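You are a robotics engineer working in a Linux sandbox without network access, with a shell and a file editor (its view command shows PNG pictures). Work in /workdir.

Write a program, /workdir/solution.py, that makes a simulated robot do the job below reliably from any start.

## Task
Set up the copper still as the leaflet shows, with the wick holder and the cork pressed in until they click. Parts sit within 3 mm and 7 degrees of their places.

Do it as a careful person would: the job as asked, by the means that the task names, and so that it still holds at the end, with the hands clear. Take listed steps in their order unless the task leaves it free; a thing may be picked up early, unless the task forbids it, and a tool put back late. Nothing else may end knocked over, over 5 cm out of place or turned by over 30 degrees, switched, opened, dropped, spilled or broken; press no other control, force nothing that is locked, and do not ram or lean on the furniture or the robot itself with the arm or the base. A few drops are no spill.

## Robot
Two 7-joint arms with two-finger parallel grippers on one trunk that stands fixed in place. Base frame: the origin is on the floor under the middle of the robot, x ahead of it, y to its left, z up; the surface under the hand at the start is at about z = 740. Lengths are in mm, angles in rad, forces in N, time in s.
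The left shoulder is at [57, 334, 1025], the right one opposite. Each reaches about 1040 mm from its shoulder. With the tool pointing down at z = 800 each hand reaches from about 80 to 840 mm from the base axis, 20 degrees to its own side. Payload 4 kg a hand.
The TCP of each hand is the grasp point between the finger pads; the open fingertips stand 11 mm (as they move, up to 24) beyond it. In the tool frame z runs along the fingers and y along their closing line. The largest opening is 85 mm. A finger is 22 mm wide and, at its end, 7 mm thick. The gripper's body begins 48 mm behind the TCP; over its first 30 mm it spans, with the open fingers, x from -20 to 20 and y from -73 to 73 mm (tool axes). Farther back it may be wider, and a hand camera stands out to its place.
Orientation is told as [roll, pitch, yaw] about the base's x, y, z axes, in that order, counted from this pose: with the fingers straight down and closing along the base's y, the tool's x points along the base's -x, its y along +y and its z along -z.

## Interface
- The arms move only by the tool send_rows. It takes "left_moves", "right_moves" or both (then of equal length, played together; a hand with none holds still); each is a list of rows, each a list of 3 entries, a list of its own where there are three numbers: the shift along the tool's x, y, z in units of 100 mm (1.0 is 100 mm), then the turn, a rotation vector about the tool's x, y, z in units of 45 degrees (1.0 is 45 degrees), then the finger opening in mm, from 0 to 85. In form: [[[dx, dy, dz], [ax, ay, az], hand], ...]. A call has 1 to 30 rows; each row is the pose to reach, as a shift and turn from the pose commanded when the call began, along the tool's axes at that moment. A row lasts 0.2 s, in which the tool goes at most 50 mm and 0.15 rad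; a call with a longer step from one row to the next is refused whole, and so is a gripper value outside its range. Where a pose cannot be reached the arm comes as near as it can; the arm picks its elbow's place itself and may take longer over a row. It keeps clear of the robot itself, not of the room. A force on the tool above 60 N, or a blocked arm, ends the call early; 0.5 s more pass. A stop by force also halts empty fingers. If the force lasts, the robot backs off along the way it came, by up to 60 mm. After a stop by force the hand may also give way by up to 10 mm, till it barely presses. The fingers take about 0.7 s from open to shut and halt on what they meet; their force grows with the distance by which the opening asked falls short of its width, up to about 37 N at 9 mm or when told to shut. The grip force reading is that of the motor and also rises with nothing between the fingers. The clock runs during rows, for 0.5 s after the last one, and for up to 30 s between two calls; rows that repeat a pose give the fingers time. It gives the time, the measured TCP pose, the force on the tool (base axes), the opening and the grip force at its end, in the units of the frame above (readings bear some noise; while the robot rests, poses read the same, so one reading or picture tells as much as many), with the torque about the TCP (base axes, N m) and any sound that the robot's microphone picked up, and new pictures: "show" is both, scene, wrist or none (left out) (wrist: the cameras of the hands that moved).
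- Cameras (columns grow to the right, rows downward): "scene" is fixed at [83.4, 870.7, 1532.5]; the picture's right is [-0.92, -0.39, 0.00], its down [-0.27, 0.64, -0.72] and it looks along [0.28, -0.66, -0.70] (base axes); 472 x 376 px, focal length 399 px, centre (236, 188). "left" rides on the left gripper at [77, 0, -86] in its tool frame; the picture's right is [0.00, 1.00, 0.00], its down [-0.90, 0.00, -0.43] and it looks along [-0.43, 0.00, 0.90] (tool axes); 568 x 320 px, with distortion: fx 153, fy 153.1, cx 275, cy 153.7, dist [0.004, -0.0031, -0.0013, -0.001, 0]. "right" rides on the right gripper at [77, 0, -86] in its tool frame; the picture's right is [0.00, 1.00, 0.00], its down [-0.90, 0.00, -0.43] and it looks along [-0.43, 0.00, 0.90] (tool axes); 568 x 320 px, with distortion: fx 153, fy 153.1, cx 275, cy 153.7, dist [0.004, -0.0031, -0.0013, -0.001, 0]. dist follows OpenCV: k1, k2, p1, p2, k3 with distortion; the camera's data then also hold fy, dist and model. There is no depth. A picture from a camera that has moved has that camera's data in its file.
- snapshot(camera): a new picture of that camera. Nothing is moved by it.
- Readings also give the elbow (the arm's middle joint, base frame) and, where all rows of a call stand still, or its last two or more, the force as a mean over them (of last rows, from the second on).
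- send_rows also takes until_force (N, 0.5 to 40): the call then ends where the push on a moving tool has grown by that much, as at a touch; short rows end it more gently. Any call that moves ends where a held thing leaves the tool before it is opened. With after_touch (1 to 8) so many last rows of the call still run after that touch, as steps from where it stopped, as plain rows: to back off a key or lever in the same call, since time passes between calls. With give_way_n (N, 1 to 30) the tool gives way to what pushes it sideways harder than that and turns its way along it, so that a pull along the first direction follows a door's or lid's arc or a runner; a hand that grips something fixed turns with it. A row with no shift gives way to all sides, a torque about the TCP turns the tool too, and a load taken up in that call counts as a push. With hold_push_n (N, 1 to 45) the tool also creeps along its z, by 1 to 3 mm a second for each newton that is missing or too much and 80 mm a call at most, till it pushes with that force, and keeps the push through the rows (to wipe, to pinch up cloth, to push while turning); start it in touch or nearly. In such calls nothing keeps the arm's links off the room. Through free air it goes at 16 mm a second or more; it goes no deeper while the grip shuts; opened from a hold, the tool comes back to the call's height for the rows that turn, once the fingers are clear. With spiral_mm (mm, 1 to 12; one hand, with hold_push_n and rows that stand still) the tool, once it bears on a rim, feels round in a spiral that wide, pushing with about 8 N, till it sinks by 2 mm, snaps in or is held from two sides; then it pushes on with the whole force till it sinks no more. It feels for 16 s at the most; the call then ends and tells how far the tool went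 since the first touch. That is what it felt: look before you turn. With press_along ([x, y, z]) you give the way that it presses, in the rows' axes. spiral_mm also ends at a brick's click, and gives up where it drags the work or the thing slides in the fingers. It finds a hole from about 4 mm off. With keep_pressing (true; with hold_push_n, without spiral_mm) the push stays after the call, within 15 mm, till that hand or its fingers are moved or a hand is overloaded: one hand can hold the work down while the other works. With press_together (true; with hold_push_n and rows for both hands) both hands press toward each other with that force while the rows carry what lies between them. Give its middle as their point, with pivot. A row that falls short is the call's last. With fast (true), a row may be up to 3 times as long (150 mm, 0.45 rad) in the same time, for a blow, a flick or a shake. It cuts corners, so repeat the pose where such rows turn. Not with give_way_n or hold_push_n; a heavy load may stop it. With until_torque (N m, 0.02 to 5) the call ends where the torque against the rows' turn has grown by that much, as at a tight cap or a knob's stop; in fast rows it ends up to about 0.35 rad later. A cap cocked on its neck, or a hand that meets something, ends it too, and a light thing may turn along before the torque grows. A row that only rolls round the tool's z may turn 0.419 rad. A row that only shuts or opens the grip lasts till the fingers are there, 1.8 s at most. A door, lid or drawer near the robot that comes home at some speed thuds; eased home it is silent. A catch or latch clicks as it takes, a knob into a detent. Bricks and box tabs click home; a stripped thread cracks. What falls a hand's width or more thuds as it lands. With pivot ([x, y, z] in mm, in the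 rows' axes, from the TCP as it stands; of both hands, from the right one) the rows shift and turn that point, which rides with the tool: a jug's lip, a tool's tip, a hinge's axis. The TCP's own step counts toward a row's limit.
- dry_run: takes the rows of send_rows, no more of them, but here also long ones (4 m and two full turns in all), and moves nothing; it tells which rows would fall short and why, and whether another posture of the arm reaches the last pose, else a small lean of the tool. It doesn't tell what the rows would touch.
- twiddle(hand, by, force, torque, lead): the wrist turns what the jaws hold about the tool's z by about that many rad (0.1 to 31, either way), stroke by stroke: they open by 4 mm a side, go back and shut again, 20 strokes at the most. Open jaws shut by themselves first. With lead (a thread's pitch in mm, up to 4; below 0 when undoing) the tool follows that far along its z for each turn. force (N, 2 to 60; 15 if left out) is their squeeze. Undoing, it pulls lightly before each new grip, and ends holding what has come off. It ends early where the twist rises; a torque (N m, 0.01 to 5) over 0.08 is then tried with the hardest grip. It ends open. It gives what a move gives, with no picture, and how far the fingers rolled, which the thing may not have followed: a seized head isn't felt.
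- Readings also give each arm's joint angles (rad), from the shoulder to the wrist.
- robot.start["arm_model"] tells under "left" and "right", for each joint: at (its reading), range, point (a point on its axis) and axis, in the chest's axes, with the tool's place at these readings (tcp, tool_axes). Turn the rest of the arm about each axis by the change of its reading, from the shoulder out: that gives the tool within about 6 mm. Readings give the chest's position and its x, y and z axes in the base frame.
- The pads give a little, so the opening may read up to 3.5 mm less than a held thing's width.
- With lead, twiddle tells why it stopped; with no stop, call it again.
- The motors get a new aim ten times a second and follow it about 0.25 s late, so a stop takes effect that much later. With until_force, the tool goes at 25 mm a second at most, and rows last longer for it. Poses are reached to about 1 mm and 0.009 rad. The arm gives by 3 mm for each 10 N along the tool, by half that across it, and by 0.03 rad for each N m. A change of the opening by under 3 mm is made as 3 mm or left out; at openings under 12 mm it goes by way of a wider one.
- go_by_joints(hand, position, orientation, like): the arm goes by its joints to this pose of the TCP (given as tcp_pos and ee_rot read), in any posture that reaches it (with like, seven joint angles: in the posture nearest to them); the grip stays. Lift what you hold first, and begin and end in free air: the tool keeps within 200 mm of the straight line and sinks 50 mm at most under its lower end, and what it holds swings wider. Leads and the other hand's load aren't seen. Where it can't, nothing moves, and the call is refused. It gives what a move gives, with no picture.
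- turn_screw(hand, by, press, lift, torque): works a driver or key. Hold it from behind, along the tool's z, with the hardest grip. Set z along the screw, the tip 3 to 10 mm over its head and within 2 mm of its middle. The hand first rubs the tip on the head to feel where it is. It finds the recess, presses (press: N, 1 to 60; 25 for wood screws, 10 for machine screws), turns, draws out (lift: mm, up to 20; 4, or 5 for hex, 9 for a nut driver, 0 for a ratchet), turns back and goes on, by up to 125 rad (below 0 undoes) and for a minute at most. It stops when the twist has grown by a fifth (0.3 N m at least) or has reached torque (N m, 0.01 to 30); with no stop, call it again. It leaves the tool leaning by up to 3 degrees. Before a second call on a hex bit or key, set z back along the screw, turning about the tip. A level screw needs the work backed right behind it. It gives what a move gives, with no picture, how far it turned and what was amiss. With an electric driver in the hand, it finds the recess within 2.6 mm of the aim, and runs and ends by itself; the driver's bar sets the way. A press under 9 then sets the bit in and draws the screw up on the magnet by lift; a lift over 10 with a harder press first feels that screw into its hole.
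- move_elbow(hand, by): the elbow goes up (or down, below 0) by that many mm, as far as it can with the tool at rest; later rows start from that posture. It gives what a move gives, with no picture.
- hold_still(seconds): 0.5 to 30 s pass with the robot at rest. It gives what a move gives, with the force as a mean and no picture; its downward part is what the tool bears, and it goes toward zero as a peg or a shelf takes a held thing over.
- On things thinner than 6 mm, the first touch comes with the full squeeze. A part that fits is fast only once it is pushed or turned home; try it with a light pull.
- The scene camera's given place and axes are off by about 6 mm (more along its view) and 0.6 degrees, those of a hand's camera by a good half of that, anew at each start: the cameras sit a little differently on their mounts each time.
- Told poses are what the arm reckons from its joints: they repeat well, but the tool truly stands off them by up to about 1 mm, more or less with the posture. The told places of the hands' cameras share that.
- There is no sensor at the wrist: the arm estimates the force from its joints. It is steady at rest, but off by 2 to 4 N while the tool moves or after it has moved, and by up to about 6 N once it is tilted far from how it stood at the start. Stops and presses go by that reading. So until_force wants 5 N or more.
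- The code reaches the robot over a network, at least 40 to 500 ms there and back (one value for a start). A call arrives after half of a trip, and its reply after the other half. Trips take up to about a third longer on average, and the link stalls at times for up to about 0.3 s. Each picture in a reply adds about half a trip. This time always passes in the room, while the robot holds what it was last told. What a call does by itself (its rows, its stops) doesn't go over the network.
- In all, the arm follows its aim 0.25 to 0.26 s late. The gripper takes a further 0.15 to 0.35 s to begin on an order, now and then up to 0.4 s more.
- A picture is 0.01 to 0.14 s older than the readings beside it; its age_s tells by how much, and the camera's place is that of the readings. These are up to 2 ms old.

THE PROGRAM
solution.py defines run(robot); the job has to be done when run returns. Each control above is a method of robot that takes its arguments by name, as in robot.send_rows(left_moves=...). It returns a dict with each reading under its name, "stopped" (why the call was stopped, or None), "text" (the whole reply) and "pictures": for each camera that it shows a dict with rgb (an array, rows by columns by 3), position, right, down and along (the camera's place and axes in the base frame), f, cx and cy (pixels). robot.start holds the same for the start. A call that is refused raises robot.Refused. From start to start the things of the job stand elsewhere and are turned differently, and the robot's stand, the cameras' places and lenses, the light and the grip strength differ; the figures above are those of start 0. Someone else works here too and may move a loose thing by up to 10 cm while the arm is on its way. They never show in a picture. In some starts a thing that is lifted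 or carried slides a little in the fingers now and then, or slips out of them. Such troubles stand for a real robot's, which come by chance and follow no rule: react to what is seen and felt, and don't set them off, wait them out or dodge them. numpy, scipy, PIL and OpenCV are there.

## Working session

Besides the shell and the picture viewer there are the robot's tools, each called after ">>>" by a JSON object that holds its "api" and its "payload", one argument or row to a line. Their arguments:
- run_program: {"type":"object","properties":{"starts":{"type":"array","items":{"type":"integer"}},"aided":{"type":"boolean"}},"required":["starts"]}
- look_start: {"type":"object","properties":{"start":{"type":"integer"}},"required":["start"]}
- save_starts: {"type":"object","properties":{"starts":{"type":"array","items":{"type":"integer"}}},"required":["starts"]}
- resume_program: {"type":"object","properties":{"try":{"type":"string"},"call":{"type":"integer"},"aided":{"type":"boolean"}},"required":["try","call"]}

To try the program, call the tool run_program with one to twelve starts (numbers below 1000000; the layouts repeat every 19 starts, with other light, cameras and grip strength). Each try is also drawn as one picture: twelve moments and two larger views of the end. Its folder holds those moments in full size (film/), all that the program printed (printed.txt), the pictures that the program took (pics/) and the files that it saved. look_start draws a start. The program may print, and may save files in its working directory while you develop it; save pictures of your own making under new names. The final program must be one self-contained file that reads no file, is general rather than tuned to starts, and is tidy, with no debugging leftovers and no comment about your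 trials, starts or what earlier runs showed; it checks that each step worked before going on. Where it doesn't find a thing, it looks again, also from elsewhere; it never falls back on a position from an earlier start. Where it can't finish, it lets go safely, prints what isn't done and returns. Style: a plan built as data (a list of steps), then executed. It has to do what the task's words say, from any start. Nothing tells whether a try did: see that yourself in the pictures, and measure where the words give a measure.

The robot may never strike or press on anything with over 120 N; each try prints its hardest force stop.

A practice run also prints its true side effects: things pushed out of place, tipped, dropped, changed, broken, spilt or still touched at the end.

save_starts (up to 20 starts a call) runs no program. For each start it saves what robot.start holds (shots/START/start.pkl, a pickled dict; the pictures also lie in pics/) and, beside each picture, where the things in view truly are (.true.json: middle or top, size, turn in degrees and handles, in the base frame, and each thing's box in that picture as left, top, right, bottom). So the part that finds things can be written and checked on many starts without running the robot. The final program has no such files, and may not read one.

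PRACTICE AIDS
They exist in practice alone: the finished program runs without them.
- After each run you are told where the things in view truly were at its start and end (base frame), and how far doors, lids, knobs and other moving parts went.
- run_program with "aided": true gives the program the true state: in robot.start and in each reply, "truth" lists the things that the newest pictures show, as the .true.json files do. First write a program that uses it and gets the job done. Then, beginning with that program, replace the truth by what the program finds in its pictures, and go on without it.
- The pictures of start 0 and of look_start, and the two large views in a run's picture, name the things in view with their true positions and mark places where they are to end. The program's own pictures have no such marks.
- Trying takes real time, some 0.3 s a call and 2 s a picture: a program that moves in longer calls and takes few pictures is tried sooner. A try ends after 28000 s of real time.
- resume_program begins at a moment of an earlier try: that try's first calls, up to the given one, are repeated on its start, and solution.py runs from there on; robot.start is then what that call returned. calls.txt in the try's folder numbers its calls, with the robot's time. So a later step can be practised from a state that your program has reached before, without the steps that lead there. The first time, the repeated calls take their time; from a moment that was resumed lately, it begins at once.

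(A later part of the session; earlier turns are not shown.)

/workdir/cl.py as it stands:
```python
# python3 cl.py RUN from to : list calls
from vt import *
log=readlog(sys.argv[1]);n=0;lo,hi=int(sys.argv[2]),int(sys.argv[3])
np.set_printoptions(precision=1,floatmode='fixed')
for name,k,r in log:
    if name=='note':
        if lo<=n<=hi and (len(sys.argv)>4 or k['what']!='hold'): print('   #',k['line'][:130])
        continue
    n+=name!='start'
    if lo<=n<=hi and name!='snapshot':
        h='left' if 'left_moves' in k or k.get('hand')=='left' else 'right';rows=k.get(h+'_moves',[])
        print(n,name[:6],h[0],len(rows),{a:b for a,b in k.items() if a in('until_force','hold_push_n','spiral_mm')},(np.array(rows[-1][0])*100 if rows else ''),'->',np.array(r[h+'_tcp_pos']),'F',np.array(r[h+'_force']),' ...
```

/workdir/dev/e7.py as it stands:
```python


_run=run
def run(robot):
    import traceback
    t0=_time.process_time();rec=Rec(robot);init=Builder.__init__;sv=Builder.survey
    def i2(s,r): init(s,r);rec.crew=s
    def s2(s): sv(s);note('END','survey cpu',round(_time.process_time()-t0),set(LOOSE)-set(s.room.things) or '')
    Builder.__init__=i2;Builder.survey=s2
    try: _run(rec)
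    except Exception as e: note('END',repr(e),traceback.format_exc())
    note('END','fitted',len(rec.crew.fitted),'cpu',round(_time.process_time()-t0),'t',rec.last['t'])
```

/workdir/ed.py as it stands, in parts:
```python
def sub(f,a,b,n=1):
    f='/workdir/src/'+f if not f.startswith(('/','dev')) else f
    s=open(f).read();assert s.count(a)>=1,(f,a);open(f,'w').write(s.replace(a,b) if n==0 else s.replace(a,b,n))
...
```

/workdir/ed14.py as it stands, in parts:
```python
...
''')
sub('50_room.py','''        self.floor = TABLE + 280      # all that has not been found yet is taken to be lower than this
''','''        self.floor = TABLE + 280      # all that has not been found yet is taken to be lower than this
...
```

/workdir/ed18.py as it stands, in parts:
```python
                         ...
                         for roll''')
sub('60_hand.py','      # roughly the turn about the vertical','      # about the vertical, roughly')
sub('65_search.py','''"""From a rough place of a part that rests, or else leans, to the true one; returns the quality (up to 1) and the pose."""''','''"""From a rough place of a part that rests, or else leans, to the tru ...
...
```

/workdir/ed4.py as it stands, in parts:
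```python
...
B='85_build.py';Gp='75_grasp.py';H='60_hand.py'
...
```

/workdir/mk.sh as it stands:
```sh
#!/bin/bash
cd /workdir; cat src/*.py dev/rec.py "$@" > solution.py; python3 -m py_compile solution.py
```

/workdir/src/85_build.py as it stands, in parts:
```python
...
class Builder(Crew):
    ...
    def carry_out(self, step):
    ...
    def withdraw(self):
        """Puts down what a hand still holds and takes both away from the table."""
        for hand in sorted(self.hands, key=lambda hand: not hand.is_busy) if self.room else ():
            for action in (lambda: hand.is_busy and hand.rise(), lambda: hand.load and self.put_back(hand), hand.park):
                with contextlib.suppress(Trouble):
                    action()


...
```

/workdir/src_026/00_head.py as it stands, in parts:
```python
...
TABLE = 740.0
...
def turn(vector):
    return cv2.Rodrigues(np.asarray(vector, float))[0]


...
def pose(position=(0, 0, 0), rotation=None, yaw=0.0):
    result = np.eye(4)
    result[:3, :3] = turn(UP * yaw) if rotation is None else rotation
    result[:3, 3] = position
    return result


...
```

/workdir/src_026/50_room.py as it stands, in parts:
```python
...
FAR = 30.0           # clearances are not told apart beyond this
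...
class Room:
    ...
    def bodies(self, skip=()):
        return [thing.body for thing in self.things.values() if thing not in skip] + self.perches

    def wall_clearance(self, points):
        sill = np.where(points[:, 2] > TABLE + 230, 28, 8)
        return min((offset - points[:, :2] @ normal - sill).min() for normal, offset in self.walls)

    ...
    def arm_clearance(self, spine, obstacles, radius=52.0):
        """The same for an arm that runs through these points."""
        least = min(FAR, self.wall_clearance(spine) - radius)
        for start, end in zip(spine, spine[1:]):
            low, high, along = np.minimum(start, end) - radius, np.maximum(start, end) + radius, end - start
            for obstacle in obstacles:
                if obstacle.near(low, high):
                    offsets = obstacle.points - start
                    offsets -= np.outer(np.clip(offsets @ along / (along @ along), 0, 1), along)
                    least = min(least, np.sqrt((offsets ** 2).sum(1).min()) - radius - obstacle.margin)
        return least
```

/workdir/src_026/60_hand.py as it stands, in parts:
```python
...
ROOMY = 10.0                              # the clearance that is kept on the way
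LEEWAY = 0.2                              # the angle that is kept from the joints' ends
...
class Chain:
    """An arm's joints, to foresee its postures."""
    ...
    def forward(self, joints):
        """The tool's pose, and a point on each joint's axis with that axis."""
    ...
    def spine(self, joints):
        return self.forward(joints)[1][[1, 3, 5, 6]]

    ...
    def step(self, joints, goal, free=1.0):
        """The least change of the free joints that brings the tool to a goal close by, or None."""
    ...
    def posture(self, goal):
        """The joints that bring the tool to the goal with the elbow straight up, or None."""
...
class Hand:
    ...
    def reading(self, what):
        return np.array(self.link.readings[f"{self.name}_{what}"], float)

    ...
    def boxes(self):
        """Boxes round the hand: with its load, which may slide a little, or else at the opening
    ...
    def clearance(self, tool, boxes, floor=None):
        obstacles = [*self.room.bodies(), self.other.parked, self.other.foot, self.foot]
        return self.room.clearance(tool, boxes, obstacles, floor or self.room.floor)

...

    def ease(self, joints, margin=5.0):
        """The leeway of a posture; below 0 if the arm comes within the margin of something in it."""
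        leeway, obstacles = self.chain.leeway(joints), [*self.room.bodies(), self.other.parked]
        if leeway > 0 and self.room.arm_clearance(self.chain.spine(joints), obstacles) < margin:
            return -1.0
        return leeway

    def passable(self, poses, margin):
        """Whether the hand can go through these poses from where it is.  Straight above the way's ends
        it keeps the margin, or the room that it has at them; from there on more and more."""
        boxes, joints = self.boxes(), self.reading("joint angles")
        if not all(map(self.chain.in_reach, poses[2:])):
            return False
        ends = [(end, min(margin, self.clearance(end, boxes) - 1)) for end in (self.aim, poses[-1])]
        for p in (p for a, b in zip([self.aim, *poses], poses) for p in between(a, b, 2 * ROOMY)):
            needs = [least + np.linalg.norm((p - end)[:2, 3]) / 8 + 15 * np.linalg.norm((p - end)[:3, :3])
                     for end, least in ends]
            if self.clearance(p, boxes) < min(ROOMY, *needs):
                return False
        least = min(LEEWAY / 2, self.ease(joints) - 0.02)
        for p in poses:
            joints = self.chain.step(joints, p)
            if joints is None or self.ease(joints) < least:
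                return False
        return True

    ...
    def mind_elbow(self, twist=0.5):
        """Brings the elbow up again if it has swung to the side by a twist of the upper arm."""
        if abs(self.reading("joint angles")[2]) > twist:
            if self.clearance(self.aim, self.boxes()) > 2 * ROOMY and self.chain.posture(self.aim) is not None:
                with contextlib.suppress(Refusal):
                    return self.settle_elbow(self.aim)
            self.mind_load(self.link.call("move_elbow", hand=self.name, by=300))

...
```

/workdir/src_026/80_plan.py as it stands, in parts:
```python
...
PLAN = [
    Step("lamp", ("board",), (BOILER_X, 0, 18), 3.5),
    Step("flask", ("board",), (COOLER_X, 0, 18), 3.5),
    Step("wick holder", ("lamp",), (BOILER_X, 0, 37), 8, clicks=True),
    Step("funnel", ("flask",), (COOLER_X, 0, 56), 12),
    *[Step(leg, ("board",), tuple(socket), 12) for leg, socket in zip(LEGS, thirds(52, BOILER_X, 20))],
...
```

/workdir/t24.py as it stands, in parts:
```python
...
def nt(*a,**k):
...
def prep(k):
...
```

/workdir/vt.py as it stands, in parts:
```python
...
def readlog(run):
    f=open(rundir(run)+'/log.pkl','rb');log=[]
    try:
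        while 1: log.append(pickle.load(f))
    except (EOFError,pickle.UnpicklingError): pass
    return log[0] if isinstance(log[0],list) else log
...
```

View /tmp/m.png

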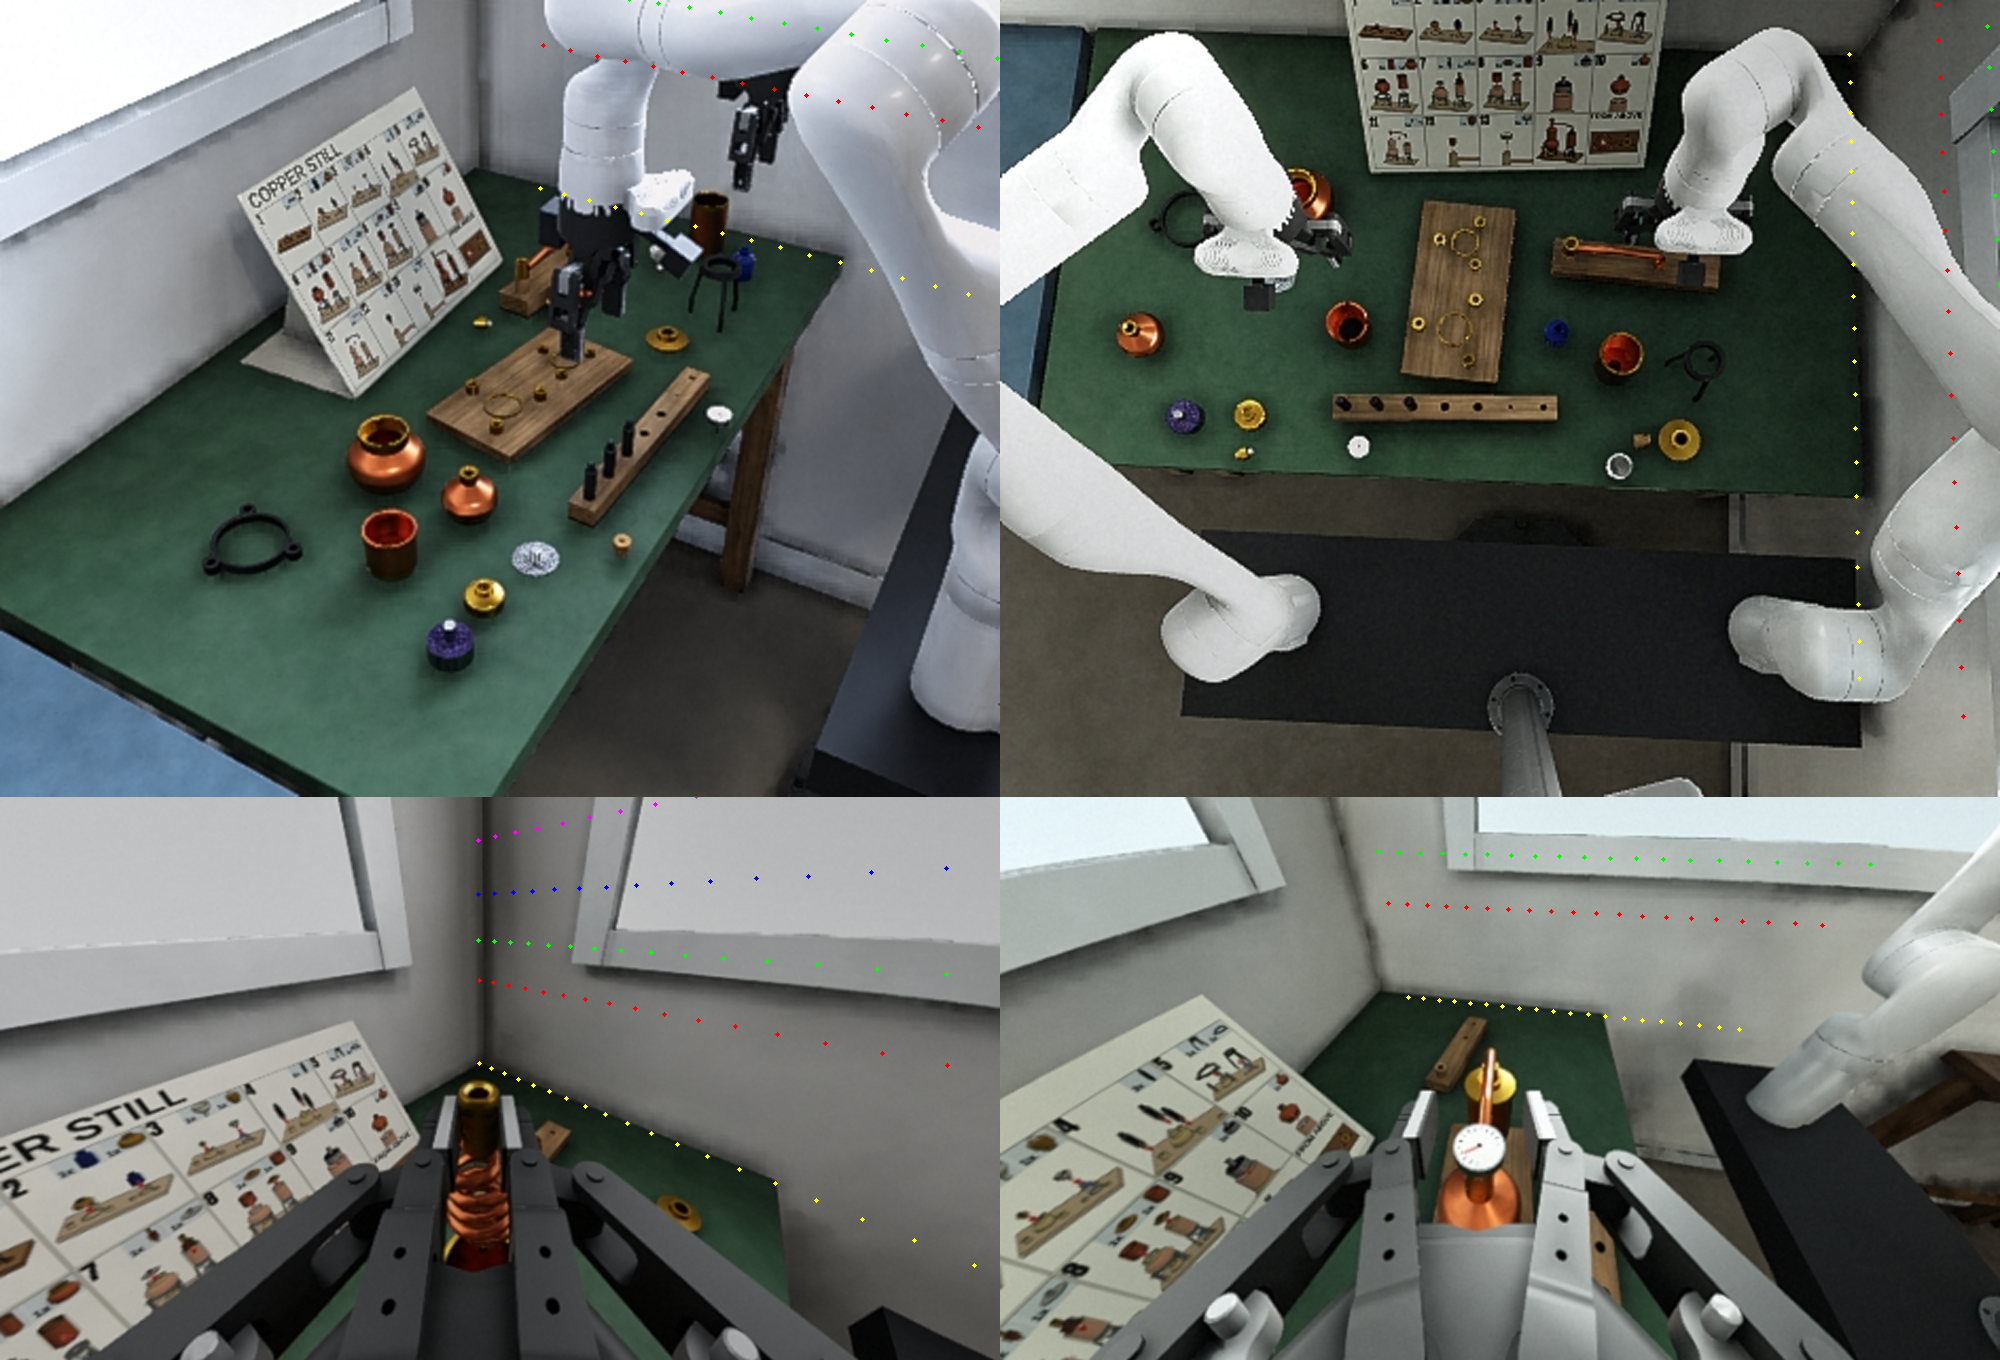

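```bash
cd /workdir && export OMP_NUM_THREADS=1 OPENBLAS_NUM_THREADS=1; cat > t134.py <<'E'
from vt import *
import glob,os
rows_=[]
for d in sorted(sum((glob.glob(f'runs/{p}_*') for p in sys.argv[1:]),[])):
    log=readlog(d.split('/')[1]);n=0;s=log[0][2];ch=Chain(s['arm_model']['right'],np.array(s['chest position']));last=s
    table=[k['state']['table'] for name,k,r in log if name=='note' and k['state']][-1];edge=np.sort(table[:,1])[:2].mean()
    for name,k,r in log:
        if name=='note': continue
        n+=name!='start'
        if 'noread' in r: continue
        if name=='send_rows' and 'right_moves' in k and len(k)==1 and not r['stopped'] and len(k['right_moves'])>3:
            j=np.array(last['right_joint angles']);T=ch.forward(j)[0];mid=[]
            for sh,ro,g in k['right_moves']:
                j2=ch.step(j,T@pose(np.array(sh)*100,turn(np.array(ro)*np.pi/4)))
                if j2 is None: break
                j=j2;mid.append(ch.spine(j)[1])
            else:
                e=ch.spine(np.array(r['right_joint angles']))[1];mid=np.array(mid)
                rows_.append((e[1]-mid[-1,1],e[1]-edge,e[2],(mid[:,1]-edge).min(),mid[(mid[:,1]).argmin(),2],int(d.split('start')[1]),n,np.linalg.norm(e-r['right_elbow'])))
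        last=r
A=np.array(rows_);np.set_printoptions(precision=0,suppress=True,linewidth=200)
print(len(A),'real - predicted y percentiles',np.percentile(A[:,0],[0,.1,1,5,50,95,99,100]),'model err',A[:,7].max())
print(A[np.argsort(A[:,0])[:12]])
print('near wall');B=A[(A[:,3]<105)];print(B[np.argsort(B[:,4])])
E
python3 t134.py 019 020 021 025 2>&1 | tail -75
```

```text
4272 real - predicted y percentiles [-27. -12.  -5.  -3.  -0.   4.   8.  32.] model err 1.3684107344746705
[[ -27.  594. 1279.  475. 1376.  387.  563.    1.]
 [ -18.  691. 1266.  616. 1259.  409.  196.    1.]
 [ -14.  349. 1332.  195. 1445.  388.  224.    0.]
 [ -13.  728. 1201.  648. 1318.  390.  205.    1.]
 [ -12.  346. 1284.  243. 1445.  310.  695.    1.]
 [ -11.  300. 1298.  296. 1445.  404.  450.    1.]
 [ -11.  127. 1399.  138. 1403.  397.  486.    0.]
 [ -10.  361. 1377.  256. 1445.  387.  679.    1.]
 [ -10.  258. 1248.  141. 1445.  315.  720.    1.]
 [  -8.  130. 1407.  139. 1409.  389. 1007.    1.]
 [  -8.  409. 1368.  294. 1446.  394.  212.    0.]
 [  -8.  465. 1334.  295. 1445.  395.  165.    0.]]
near wall
[[   3.   97. 1191.   89. 1154.  393.  626.    1.]
 [  -1.   87. 1168.   88. 1168.  308.  108.    0.]
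 [  -3.  301. 1293.   87. 1190.  308.  110.    0.]
 [   0.  304. 1290.   87. 1192.  384.  111.    1.]
 [  -1.   93. 1206.   94. 1202.  384.  108.    0.]
 [  -1.   90. 1166.   90. 1203.  393.  622.    1.]
 [   2.   88. 1226.   86. 1249.  393.  621.    0.]
 [  -0.  198. 1179.   97. 1270.  391.  441.    1.]
 [   3.  101. 1310.   87. 1272.  393.  469.    1.]
 [   1.   91. 1290.   89. 1278.  393.  410.    1.]
 [   2.   91. 1285.   89. 1285.  386.  166.    1.]
 [   2.   90. 1289.   88. 1287.  391.  449.    1.]
 [   2.   90. 1287.   87. 1288.  315.  478.    1.]
 [  -2.   84. 1290.   85. 1292.  315.  468.    1.]
 [   2.  190. 1187.   98. 1293.  315.  470.    0.]
 [   1.  290. 1263.   99. 1301.  393.  412.    1.]
 [   0.  417. 1357.   99. 1301.  386.  172.    1.]
 [   2.   97. 1302.   95. 1302.  393.  464.    1.]
 [   1.  117. 1270.   88. 1319.  397.  510.    1.]
 [  -2.  101. 1322.  103. 1322.  395.  456.    0.]
 [  -3.  226. 1315.   86. 1324.  393.  628.    1.]
 [  -3.   95. 1324.   98. 1327.  401.  538.    0.]
 [  -2.   89. 1327.   90. 1329.  397.  509.    0.]
 [  -0.  104. 1350.  103. 1332.  380.  516.    1.]
 [  -2.   87. 1333.   89. 1334.  309.  576.    0.]
 [   1.  103. 1339.  103. 1339.  380.  512.    0.]
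 [  -7.   91. 1343.   98. 1345.  382.  521.    0.]
 [   4.   99. 1381.   74. 1347.  383.  536.    1.]
 [   2.  106. 1355.  104. 1355.  401.  484.    1.]
 [   1.   99. 1356.   97. 1355.  381.  363.    0.]
 [   2.  103. 1358.  101. 1357.  393.  112.    1.]
 [   1.  119. 1367.   88. 1358.  389.  999.    0.]
 [  -0.  102. 1359.  103. 1359.  400.  338.    1.]
 [  -1.   83. 1362.   84. 1363.  383.  532.    0.]
 [  -0.  375. 1307.  104. 1363.  380.  518.    0.]
 [   0.   87. 1364.   87. 1363.  407.  517.    1.]
 [  -1.  103. 1363.  103. 1363.  391.  659.    1.]
 [   0.   88. 1364.   87. 1363.  404.  658.    1.]
 [  -0.   99. 1367.   99. 1366.  383.  521.    1.]
 [  -1.   84. 1365.   86. 1366.  392.  137.    1.]
 [   2.   85. 1367.   83. 1366.  385.  647.    1.]
 [  -3.   92. 1371.   95. 1372.  383.  515.    1.]
 [   1.   85. 1374.   85. 1373.  388.  501.    0.]
 [  -0.  295. 1322.   99. 1375.  387.  190.    1.]
 [  -3.  100. 1375.  103. 1377.  389.  998.    1.]
 [  -0.  104. 1380.  104. 1380.  387.  483.    1.]
 [   1.   89. 1380.   88. 1381.  387.  183.    1.]
 [  -1.   90. 1380.   92. 1381.  406.  504.    1.]
 [  -2.   91. 1382.   93. 1381.  311.  511.    1.]
 [  -4.   89. 1289.   92. 1382.  393.  406.    0.]
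 [   2.  108. 1382.   90. 1385.  308.  702.    0.]
 [   1.   97. 1389.   95. 1389.  407.  510.    0.]
 [  -4.   99. 1401.  103. 1401.  389.  807.    1.]]
```

```bash
cd /workdir && export OMP_NUM_THREADS=1 OPENBLAS_NUM_THREADS=1; cat > ed19.py <<'E'
from ed import *
sub('50_room.py','''        """The same for an arm that runs through these points."""
        least = min(FAR, self.wall_clearance(spine) - radius)
''','''        """The same for an arm that runs through these points.  The elbow is broader than the rest,
        which counts where it is low enough to meet the sill."""
        bulge = np.interp(spine[1, 2] - TABLE, (480, 580), (16, 0))
        least = min(FAR, self.wall_clearance(spine) - radius, self.wall_clearance(spine[1:2]) - radius - bulge)
''')
sub('60_hand.py','''    def ease(self, joints, margin=5.0):
        """The leeway of a posture; below 0 if the arm comes within the margin of something in it."""
        leeway, obstacles = self.chain.leeway(joints), [*self.room.bodies(), self.other.parked]
        if leeway > 0 and self.room.arm_clearance(self.chain.spine(joints), obstacles) < margin:
            return -1.0
        return leeway
''','''    def arm_clearance(self, joints):
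        return self.room.arm_clearance(self.chain.spine(joints), [*self.room.bodies(), self.other.parked])

    def ease(self, joints, margin=ROOMY / 2):
        """The leeway of a posture; below 0 if the arm comes within the margin of something in it."""
        leeway = self.chain.leeway(joints)
        return -1.0 if leeway > 0 and self.arm_clearance(joints) < margin else leeway
''')
sub('60_hand.py','''        least = min(LEEWAY / 2, self.ease(joints) - 0.02)
        for p in poses:
            joints = self.chain.step(joints, p)
            if joints is None or self.ease(joints) < least:
''','''        least = min(LEEWAY / 2, self.chain.leeway(joints) - 0.02)
        nearest = min(ROOMY / 2, self.arm_clearance(joints) - 2)
        for p in poses:
            joints = self.chain.step(joints, p)
            if joints is None or self.ease(joints, nearest) < least:
''')
E
python3 ed19.py; cat fake.py; cat t20.py | head -40; sed -n 1,25p vt.py; ls all*.sh
```

```text
from vt import *
class Fake:
    class Refused(Exception): pass
    def __init__(f,k):
        s=f.start=pickle.load(open(f'/workdir/shots/{k%19}/start.pkl','rb'));f.r=dict(s);f.n=0;f.t=0
        f.ch={n:Chain(s['arm_model'][n],np.array(s['chest position'])) for n in('left','right')};f.q={n:f.ch[n].rest.copy() for n in f.ch};f.aim={n:f.ch[n].tool for n in f.ch}
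    def set(f,n,P,g=None):
        f.aim[n]=P;f.r=dict(f.r);f.r.update({n+'_tcp_pos':P[:3,3].tolist(),n+'_ee_rot':Rotation.from_matrix(P[:3,:3]@tool_axes(0)).as_euler('xyz').tolist(),n+'_joint angles':f.q[n].tolist()})
        if g is not None: f.r[n+'_finger_gap']=g
    def send_rows(f,**k):
        f.n+=1
        for n in f.ch:
            if n+'_moves' not in k: continue
            A=L=f.aim[n];assert len(k[n+'_moves'])<=30;f.t+=.8+.2*len(k[n+'_moves'])
            for d,a,g in k[n+'_moves']:
                P=A@pose(np.array(d)*100,turn(np.array(a)*np.pi/4));q=f.ch[n].step(f.q[n],P)
                D=inverse(L)@P;assert np.linalg.norm(D[:3,3])<=50 and np.linalg.norm(turn_vector(D[:3,:3]))<=.15,D;L=P
                if f.ch[n].leeway(q)<0: print('LEEWAY',n,P[:3,3].round(),q)
                if q is not None: f.q[n]=q
            f.set(n,P,g if g or not hasattr(f,"width") else f.width)
        return dict(f.r)
    def go_by_joints(f,hand,position,orientation,like):
        f.n+=1;f.t+=2;f.q[hand]=np.array(like);f.set(hand,pose(position,Rotation.from_euler('xyz',orientation).as_matrix()@tool_axes(0)));return dict(f.r)
    def snapshot(f,camera): f.n+=1;f.t+=.5;return {'pictures':f.start['pictures'],'text':''}

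    def move_elbow(f,hand,by):
        f.n+=1;f.t+=2;f.elb=getattr(f,'elb',0)+1;q=f.ch[hand].posture(f.aim[hand])
        if q is not None: f.q[hand]=q
        f.set(hand,f.aim[hand]);return dict(f.r)
from fake import *
from sv import RUNS
def setup(k):
    f=Fake(k);c=Crew(f);P=pickle.load(open(rundir(RUNS[k])+'/parts.pkl','rb'));fx,tb,ps=pickle.load(open(rundir(RUNS[k])+'/room2.pkl','rb'))
    c.know_table(tb);r=c.room;r.floor=TABLE+15
    for n,p in P.items():
        if n=='leaflet': r.add(Thing(n,LEAFLET,p,8))
        elif n=='board': r.add(Thing(n,BOARD,p))
        elif n in RACKS:
            r.add(Thing(n,RACKS[n][0],p))
            for m,at in RACKS[n][1].items(): r.add(Thing(m,KINDS[m].shape,p@pose(at)))
        else: r.add(Thing(n,KINDS[n].shape,p))
    return f,c
if __name__=='__main__':
  t=time.time();
  for k in map(int,sys.argv[1:]):
    f,c=setup(k);out=[];T=time.time()
    for st in PLAN:
        th=c.room.things[st.part];goal=c.room.things['board'].pose@pose(st.seat);t=time.time()
        A,B=Site(c.room,th,th.pose),Site(c.room,th,shifted(goal,UP*3.5*st.clicks),st.depth+25);tr=plan_transfer(c.hands,A,B,12)
        D=lambda tr:f'{tr.hand.name[0]} {tr.hold.cost:.1f}+{tr.start.cost:.1f}+{tr.end.cost:.1f} '+'/'.join('%.0f'%np.degrees(np.arccos(min(1,-(x.place@tr.hold.tool)[2,2]))) for x in(tr.start,tr.end))
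        if not tr or tr.cost>3.6 or time.time()-t>2:
            o=f'{st.part[:5]} '+(D(tr) if tr else 'NONE')
            if not tr or tr.start.cost>1.5:
                re=plan_relay(c.hands,th,A,B,tr.cost+1.5 if tr else 18);o+=' RELAY '+(D(re)+f' w{re.hold.width:.0f} ={re.total:.1f}' if re else 'NONE')
            out.append(o+f' {time.time()-t:.0f}s')
        th.put(goal)
    print(k,f'{time.time()-T:.0f}s','; '.join(out),flush=True)
import pickle,glob,sys,time
import numpy as np
np.set_printoptions(precision=2,suppress=True,linewidth=160)
for f in sorted(glob.glob('/workdir/'+__import__('os').environ.get('SRC','src')+'/[0-9]*.py')): exec(compile(open(f).read(),f,'exec'))
def toolpose(r,n): return pose(r[n+'_tcp_pos'],Rotation.from_euler('xyz',r[n+'_ee_rot']).as_matrix()@np.diag([-1.,1,-1]))
def rundir(run): return (glob.glob(f'/workdir/runs/{run}')+glob.glob(f'/workdir/runs/{run}_*'))[0]
def readlog(run):
    f=open(rundir(run)+'/log.pkl','rb');log=[]
    try:
        while 1: log.append(pickle.load(f))
    except (EOFError,pickle.UnpicklingError): pass
    return log[0] if isinstance(log[0],list) else log
def load(run):
    log=readlog(run);M={'left':Mount(),'right':Mount()};S=[]
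    for i,(n,k,r) in enumerate(log):
        for a,p in r.get('pictures',{}).items():
            if a in M:
                s=Shot(p,toolpose(r,a),r[a+'_finger_gap'],M[a]);s.tag=r.get('tag','');s.arm=a;s.gap=r[a+'_finger_gap'];s.reply=r;s.i=i;S.append(s)
    return S,M,log
def overlay(shot,items,centre=None,size=60,out=420,gain=1.0):
    c=shot.project(carry(items[0][1],items[0][0].middle) if centre is None else np.array(centre,float))
    k=out/size;A=np.array([[k,0,out/2-k*c[0]],[0,k,out/2-k*c[1]]])
    im=cv2.warpAffine(shot.rgb[...,::-1],A,(out,out),flags=cv2.INTER_CUBIC)
    im=np.clip(255*(im/255.)**0.75*gain,0,255).astype('u1')
    for sh,pl in items:
all10.sh
all20.sh
all24.sh
```

```bash
cd /workdir && export OMP_NUM_THREADS=1 OPENBLAS_NUM_THREADS=1; cat > t135.py <<'E'
# dry run that records how near the right elbow comes to the wall
from t24 import *
nt.loud=False
for k in map(int,sys.argv[1:]):
    f,c=prep(k);t=time.time();nt.log=[];edge=np.sort(c.room.table[:,1])[:2].mean();E=[]
    ch=f.ch['right'];lw=ch.leeway
    class Q(dict):
        def __setitem__(s,n,q):
            dict.__setitem__(s,n,q)
            if n=='right': e=ch.spine(q)[1];E.append((e[1]-edge,e[2]))
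    f.q=Q(f.q)
    try:
        for st in PLAN: c.carry_out(st)
        c.withdraw();ok='ok'
    except (Trouble,KeyError) as e: ok='FAILED '+st.part
    E=np.array(E)[3:];low=E[E[:,1]<1260,0]
    cost=sum(float(x.split('[')[1].split()[0]) for x in nt.log if '[' in x)
    print(k,ok,f.n,'calls',round(time.time()-t),'cpu; wall',round(E[:,0].min()),'low',round(low.min(initial=999)),'cost',round(cost,1),'relays',sum('relay' in x for x in nt.log),[x for x in nt.log if '[' not in x],flush=True)
E
(timeout 560 python3 t135.py 13 0 4 8 3 16 6 7 9 1 > /tmp/a1.txt 2>&1 &  timeout 560 python3 t135.py 11 2 12 5 10 14 15 17 18 > /tmp/a2.txt 2>&1; wait); grep -hv LEEWAY /tmp/a1.txt /tmp/a2.txt
```

```text
13 ok 541 calls 74 cpu; wall 83 low 109 cost 46.2 relays 2 []
0 ok 553 calls 60 cpu; wall 121 low 150 cost 41.5 relays 2 []
4 ok 588 calls 60 cpu; wall 104 low 104 cost 43.4 relays 3 []
8 ok 567 calls 47 cpu; wall 129 low 227 cost 46.3 relays 2 []
3 ok 522 calls 47 cpu; wall 143 low 193 cost 44.8 relays 2 []
16 ok 553 calls 48 cpu; wall 97 low 155 cost 41.2 relays 2 []
6 ok 560 calls 53 cpu; wall 87 low 87 cost 39.8 relays 3 []
7 ok 520 calls 47 cpu; wall 110 low 293 cost 41.9 relays 2 []
9 ok 479 calls 37 cpu; wall 143 low 180 cost 39.8 relays 1 []
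1 ok 552 calls 59 cpu; wall 92 low 270 cost 43.2 relays 3 []
11 ok 541 calls 75 cpu; wall 94 low 162 cost 44.3 relays 3 []
2 ok 553 calls 54 cpu; wall 126 low 327 cost 41.5 relays 2 []
12 ok 529 calls 46 cpu; wall 88 low 414 cost 39.6 relays 1 []
5 ok 507 calls 42 cpu; wall 124 low 131 cost 46.0 relays 1 []
10 ok 577 calls 52 cpu; wall 103 low 103 cost 48.5 relays 3 []
14 ok 508 calls 41 cpu; wall 239 low 283 cost 39.6 relays 1 []
15 ok 539 calls 49 cpu; wall 109 low 167 cost 45.0 relays 2 []
17 ok 504 calls 56 cpu; wall 191 low 207 cost 40.1 relays 1 []
18 ok 551 calls 47 cpu; wall 109 low 202 cost 43.8 relays 2 []
```

```bash
cd /workdir && export OMP_NUM_THREADS=1 OPENBLAS_NUM_THREADS=1; cat > t136.py <<'E'
from vt import *
import glob
out=[]
for d in sorted(sum((glob.glob(f'runs/{p}_*') for p in sys.argv[1:]),[])):
    log=readlog(d.split('/')[1]);last=log[0][2]
    for name,k,r in log:
        if name=='note' or 'noread' in r: continue
        if name=='move_elbow':
            h=k['hand'];out.append((h[0],last[h+'_joint angles'][2],r[h+'_joint angles'][2],round(np.linalg.norm(np.subtract(r[h+'_tcp_pos'],last[h+'_tcp_pos'])),1),r['stopped']))
        last=r
print(len(out));print(out)
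E
python3 t136.py 020 025 | cut -c1-3000; python3 cl.py 020_start386 160 174 | cut -c1-170
```

```text
99
[('l', -0.815, -0.398, np.float64(0.2), None), ('l', 0.59, 0.278, np.float64(1.0), None), ('l', -0.789, -0.246, np.float64(0.6), None), ('r', -0.469, -0.103, np.float64(0.6), None), ('r', -0.639, 0.045, np.float64(1.0), None), ('l', -0.611, -0.148, np.float64(0.5), None), ('r', -1.068, -0.279, np.float64(0.6), None), ('l', -0.567, -0.347, np.float64(1.5), None), ('l', -0.963, -0.295, np.float64(0.7), None), ('r', -0.48, 0.01, np.float64(0.0), None), ('l', -0.504, -0.316, np.float64(0.2), None), ('r', -0.827, -0.229, np.float64(0.6), None), ('l', -0.572, 0.016, np.float64(1.0), None), ('l', -0.876, -0.077, np.float64(0.5), None), ('l', 0.546, 0.314, np.float64(0.6), None), ('r', 0.576, 0.414, np.float64(0.5), None), ('r', -0.511, -0.37, np.float64(0.1), None), ('r', -0.782, -0.187, np.float64(0.5), None), ('r', -0.906, -0.131, np.float64(0.2), None), ('l', 0.51, 0.429, np.float64(0.1), None), ('l', -0.51, -0.346, np.float64(0.9), None), ('r', -0.623, -0.499, np.float64(0.5), None), ('r', -0.534, -0.436, np.float64(0.3), None), ('l', -0.503, -0.009, np.float64(0.6), None), ('r', 0.667, 0.3, np.float64(0.2), None), ('r', 0.696, 0.155, np.float64(0.5), None), ('r', 0.59, 0.59, np.float64(0.1), None), ('r', 0.59, 0.59, np.float64(0.1), None), ('r', 0.648, 0.557, np.float64(0.6), None), ('r', 0.557, 0.38, np.float64(0.1), None), ('l', -0.536, -0.346, np.float64(0.6), None), ('r', 1.035, 0.41, np.float64(0.5), None), ('r', 0.51, 0.182, np.float64(1.2), None), ('l', -0.724, -0.325, np.float64(0.8), None), ('r', 1.068, 0.44, np.float64(0.4), None), ('r', -0.562, -0.202, np.float64(0.8), None), ('l', -0.6, -0.274, np.float64(1.0), None), ('l', -0.51, -0.229, np.float64(1.5),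 None), ('l', 0.522, 0.209, np.float64(0.9), None), ('r', 0.641, 0.124, np.float64(0.2), None), ('l', -0.668, -0.267, np.float64(0.6), None), ('r', -0.559, -0.405, np.float64(0.4), None), ('r', -0.766, -0.361, np.float64(0.6), None), ('r', 0.784, 0.323, np.float64(0.6), None), ('r', -0.689, -0.339, np.float64(1.0), None), ('l', -0.541, -0.15, np.float64(0.4), None), ('l', -0.819, -0.405, np.float64(0.2), None), ('l', 1.03, 0.279, np.float64(0.2), None), ('l', -0.613, -0.07, np.float64(1.1), None), ('l', 0.508, 0.389, np.float64(0.4), None), ('r', -0.733, -0.443, np.float64(0.6), None), ('l', -0.511, -0.237, np.float64(1.0), None), ('l', -0.716, 0.017, np.float64(1.0), None), ('l', -0.515, -0.398, np.float64(0.8), None), ('l', 0.532, 0.244, np.float64(0.2), None), ('r', -0.848, -0.209, np.float64(0.4), None), ('r', -0.899, -0.312, np.float64(0.2), None), ('l', -0.524, -0.033, np.float64(0.3), None), ('r', -0.48, -0.122, np.float64(0.9), None), ('r', -0.627, -0.34, np.float64(0.4), None), ('l', -0.572, -0.054, np.float64(1.1), None), ('r', 0.513, 0.393, np.float64(0.1), None), ('l', 0.857, 0.312, np.float64(0.3), None), ('l', -1.302, -0.326, np.float64(0.4), None), ('r', -0.513, -0.401, np.float64(0.2), None), ('r', -0.588, -0.244, np.float64(0.7), None), ('l', 0.661, 0.443, np.float64(0.
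160 move_e r 0 {}  -> [ 475.3 -195.9  809.0] F [-1.0 -1.4 -1.2] g 85.2 t 347.6  ['right hand out of reach, approached as far as the arm can: row 1']
   # 161 leaning 0.67 0.66
   # 161 examine wick holder 0.67 [ 502.1 -192.2  749.0] moved [-6.5 -1.8 -0.1] tilt [90.0 90.0  0.0]
162 send_r r 12 {} [17.7 84.9  4.0] -> [ 501.7 -277.2  796.8] F [ 0.5  0.1 -2.2] g 85.2 t 357.6  []
164 send_r r 3 {} [ 40.5   0.0 -15.6] -> [ 502.0 -235.7  808.7] F [ 2.6 -1.0 -1.4] g 84.8 t 359.6  []
   # 165 sight wick holder 0.49 [-0.3  0.1  0.0] 0.6
   # 165 plan relay0 right [2.3 2.0 0.8] tilts [47.0 43.0] w 18 33 33
166 send_r r 18 {} [28.6 -0.1 -4.5] -> [ 501.8 -207.5  801.4] F [-1.2  0.7  0.8] g 32.8 t 366.1  []
   # 167 hover 0.61 [ 0.0 -0.1  0.0]
168 send_r r 7 {'until_force': 9} [-25.6   0.0  23.9] -> [ 502.1 -207.3  766.4] F [-0.1  0.1 -0.7] g 32.8 t 368.7  []
169 send_r r 1 {} [0.0 0.0 0.0] -> [ 502.0 -207.3  766.6] F [-0.4 -0.1 -0.5] g 18.0 t 370.3  []
   # 169 grip [0.2 0.3 0.0] [ 0.3  0.2 -0.1] gap 0.0 [-0.4 -0.1 -0.5]
   # 169 gripped
170 send_r r 3 {} [ 25.8   0.0 -24.1] -> [ 501.7 -207.4  801.1] F [-0.9  2.1 -0.6] g 18.0 t 371.7  []
172 send_r r 23 {} [ 29.9   3.2 -28.2] -> [ 505.6 -207.8  842.8] F [ 0.2 -0.4 -1.3] g 18.0 t 377.9  []
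173 send_r r 17 {} [ 1.3  0.5 35.1] -> [ 508.9 -208.3  807.3] F [-1.6  1.0  0.7] g 18.0 t 382.1  []
174 move_e r 0 {}  -> [ 508.7 -208.1  807.7] F [-1.7  1.1  0.1] g 18.0 t 384.2  ['right hand out of reach, approached as far as the arm can: row 1']
```

```bash
cd /workdir && export OMP_NUM_THREADS=1 OPENBLAS_NUM_THREADS=1; cat > ed20.py <<'E'
from ed import *
sub('60_hand.py','''        """Brings the elbow up again if it has swung to the side by a twist of the upper arm."""
        if abs(self.reading("joint angles")[2]) > twist:
            if self.clearance(self.aim, self.boxes()) > 2 * ROOMY and self.chain.posture(self.aim) is not None:
''','''        """Brings the elbow up again if it has swung to the side by a twist of the upper arm, or toward something."""
        joints, upright = self.reading("joint angles"), self.chain.posture(self.aim)
        cramped = upright is not None and self.arm_clearance(joints) < min(2 * ROOMY, self.arm_clearance(upright) - 5)
        if cramped or abs(joints[2]) > twist:
            if upright is not None and self.clearance(self.aim, self.boxes()) > 2 * ROOMY:
''')
E
python3 ed20.py; (timeout 560 python3 t135.py 13 6 4 16 10 > /tmp/a1.txt 2>&1 &  timeout 560 python3 t135.py 11 0 1 12 5 > /tmp/a2.txt 2>&1; wait); grep -hv LEEWAY /tmp/a1.txt /tmp/a2.txt; python3 fin.py /tmp/x.py | grep -v "unused local"
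```

```text
13 ok 546 calls 48 cpu; wall 85 low 109 cost 46.2 relays 2 []
6 ok 561 calls 55 cpu; wall 97 low 293 cost 39.8 relays 3 []
4 ok 589 calls 60 cpu; wall 105 low 105 cost 43.4 relays 3 []
16 ok 556 calls 46 cpu; wall 97 low 155 cost 41.2 relays 2 []
10 ok 577 calls 51 cpu; wall 103 low 103 cost 48.5 relays 3 []
11 ok 544 calls 57 cpu; wall 94 low 167 cost 44.3 relays 3 []
0 ok 553 calls 51 cpu; wall 121 low 150 cost 41.5 relays 2 []
1 ok 552 calls 60 cpu; wall 92 low 270 cost 43.2 relays 3 []
12 ok 529 calls 45 cpu; wall 88 low 414 cost 39.6 relays 1 []
5 ok 507 calls 41 cpu; wall 124 low 131 cost 46.0 relays 1 []
2690 lines; long: []
used once: []
[]
```

```bash
cd /workdir && ./mk.sh dev/e7.py && cp -r src src_028; wc -l solution.py; df -h /workdir | tail -1
```

```text
2766 solution.py
/dev/vda        252G   20G   62G  25% /
```

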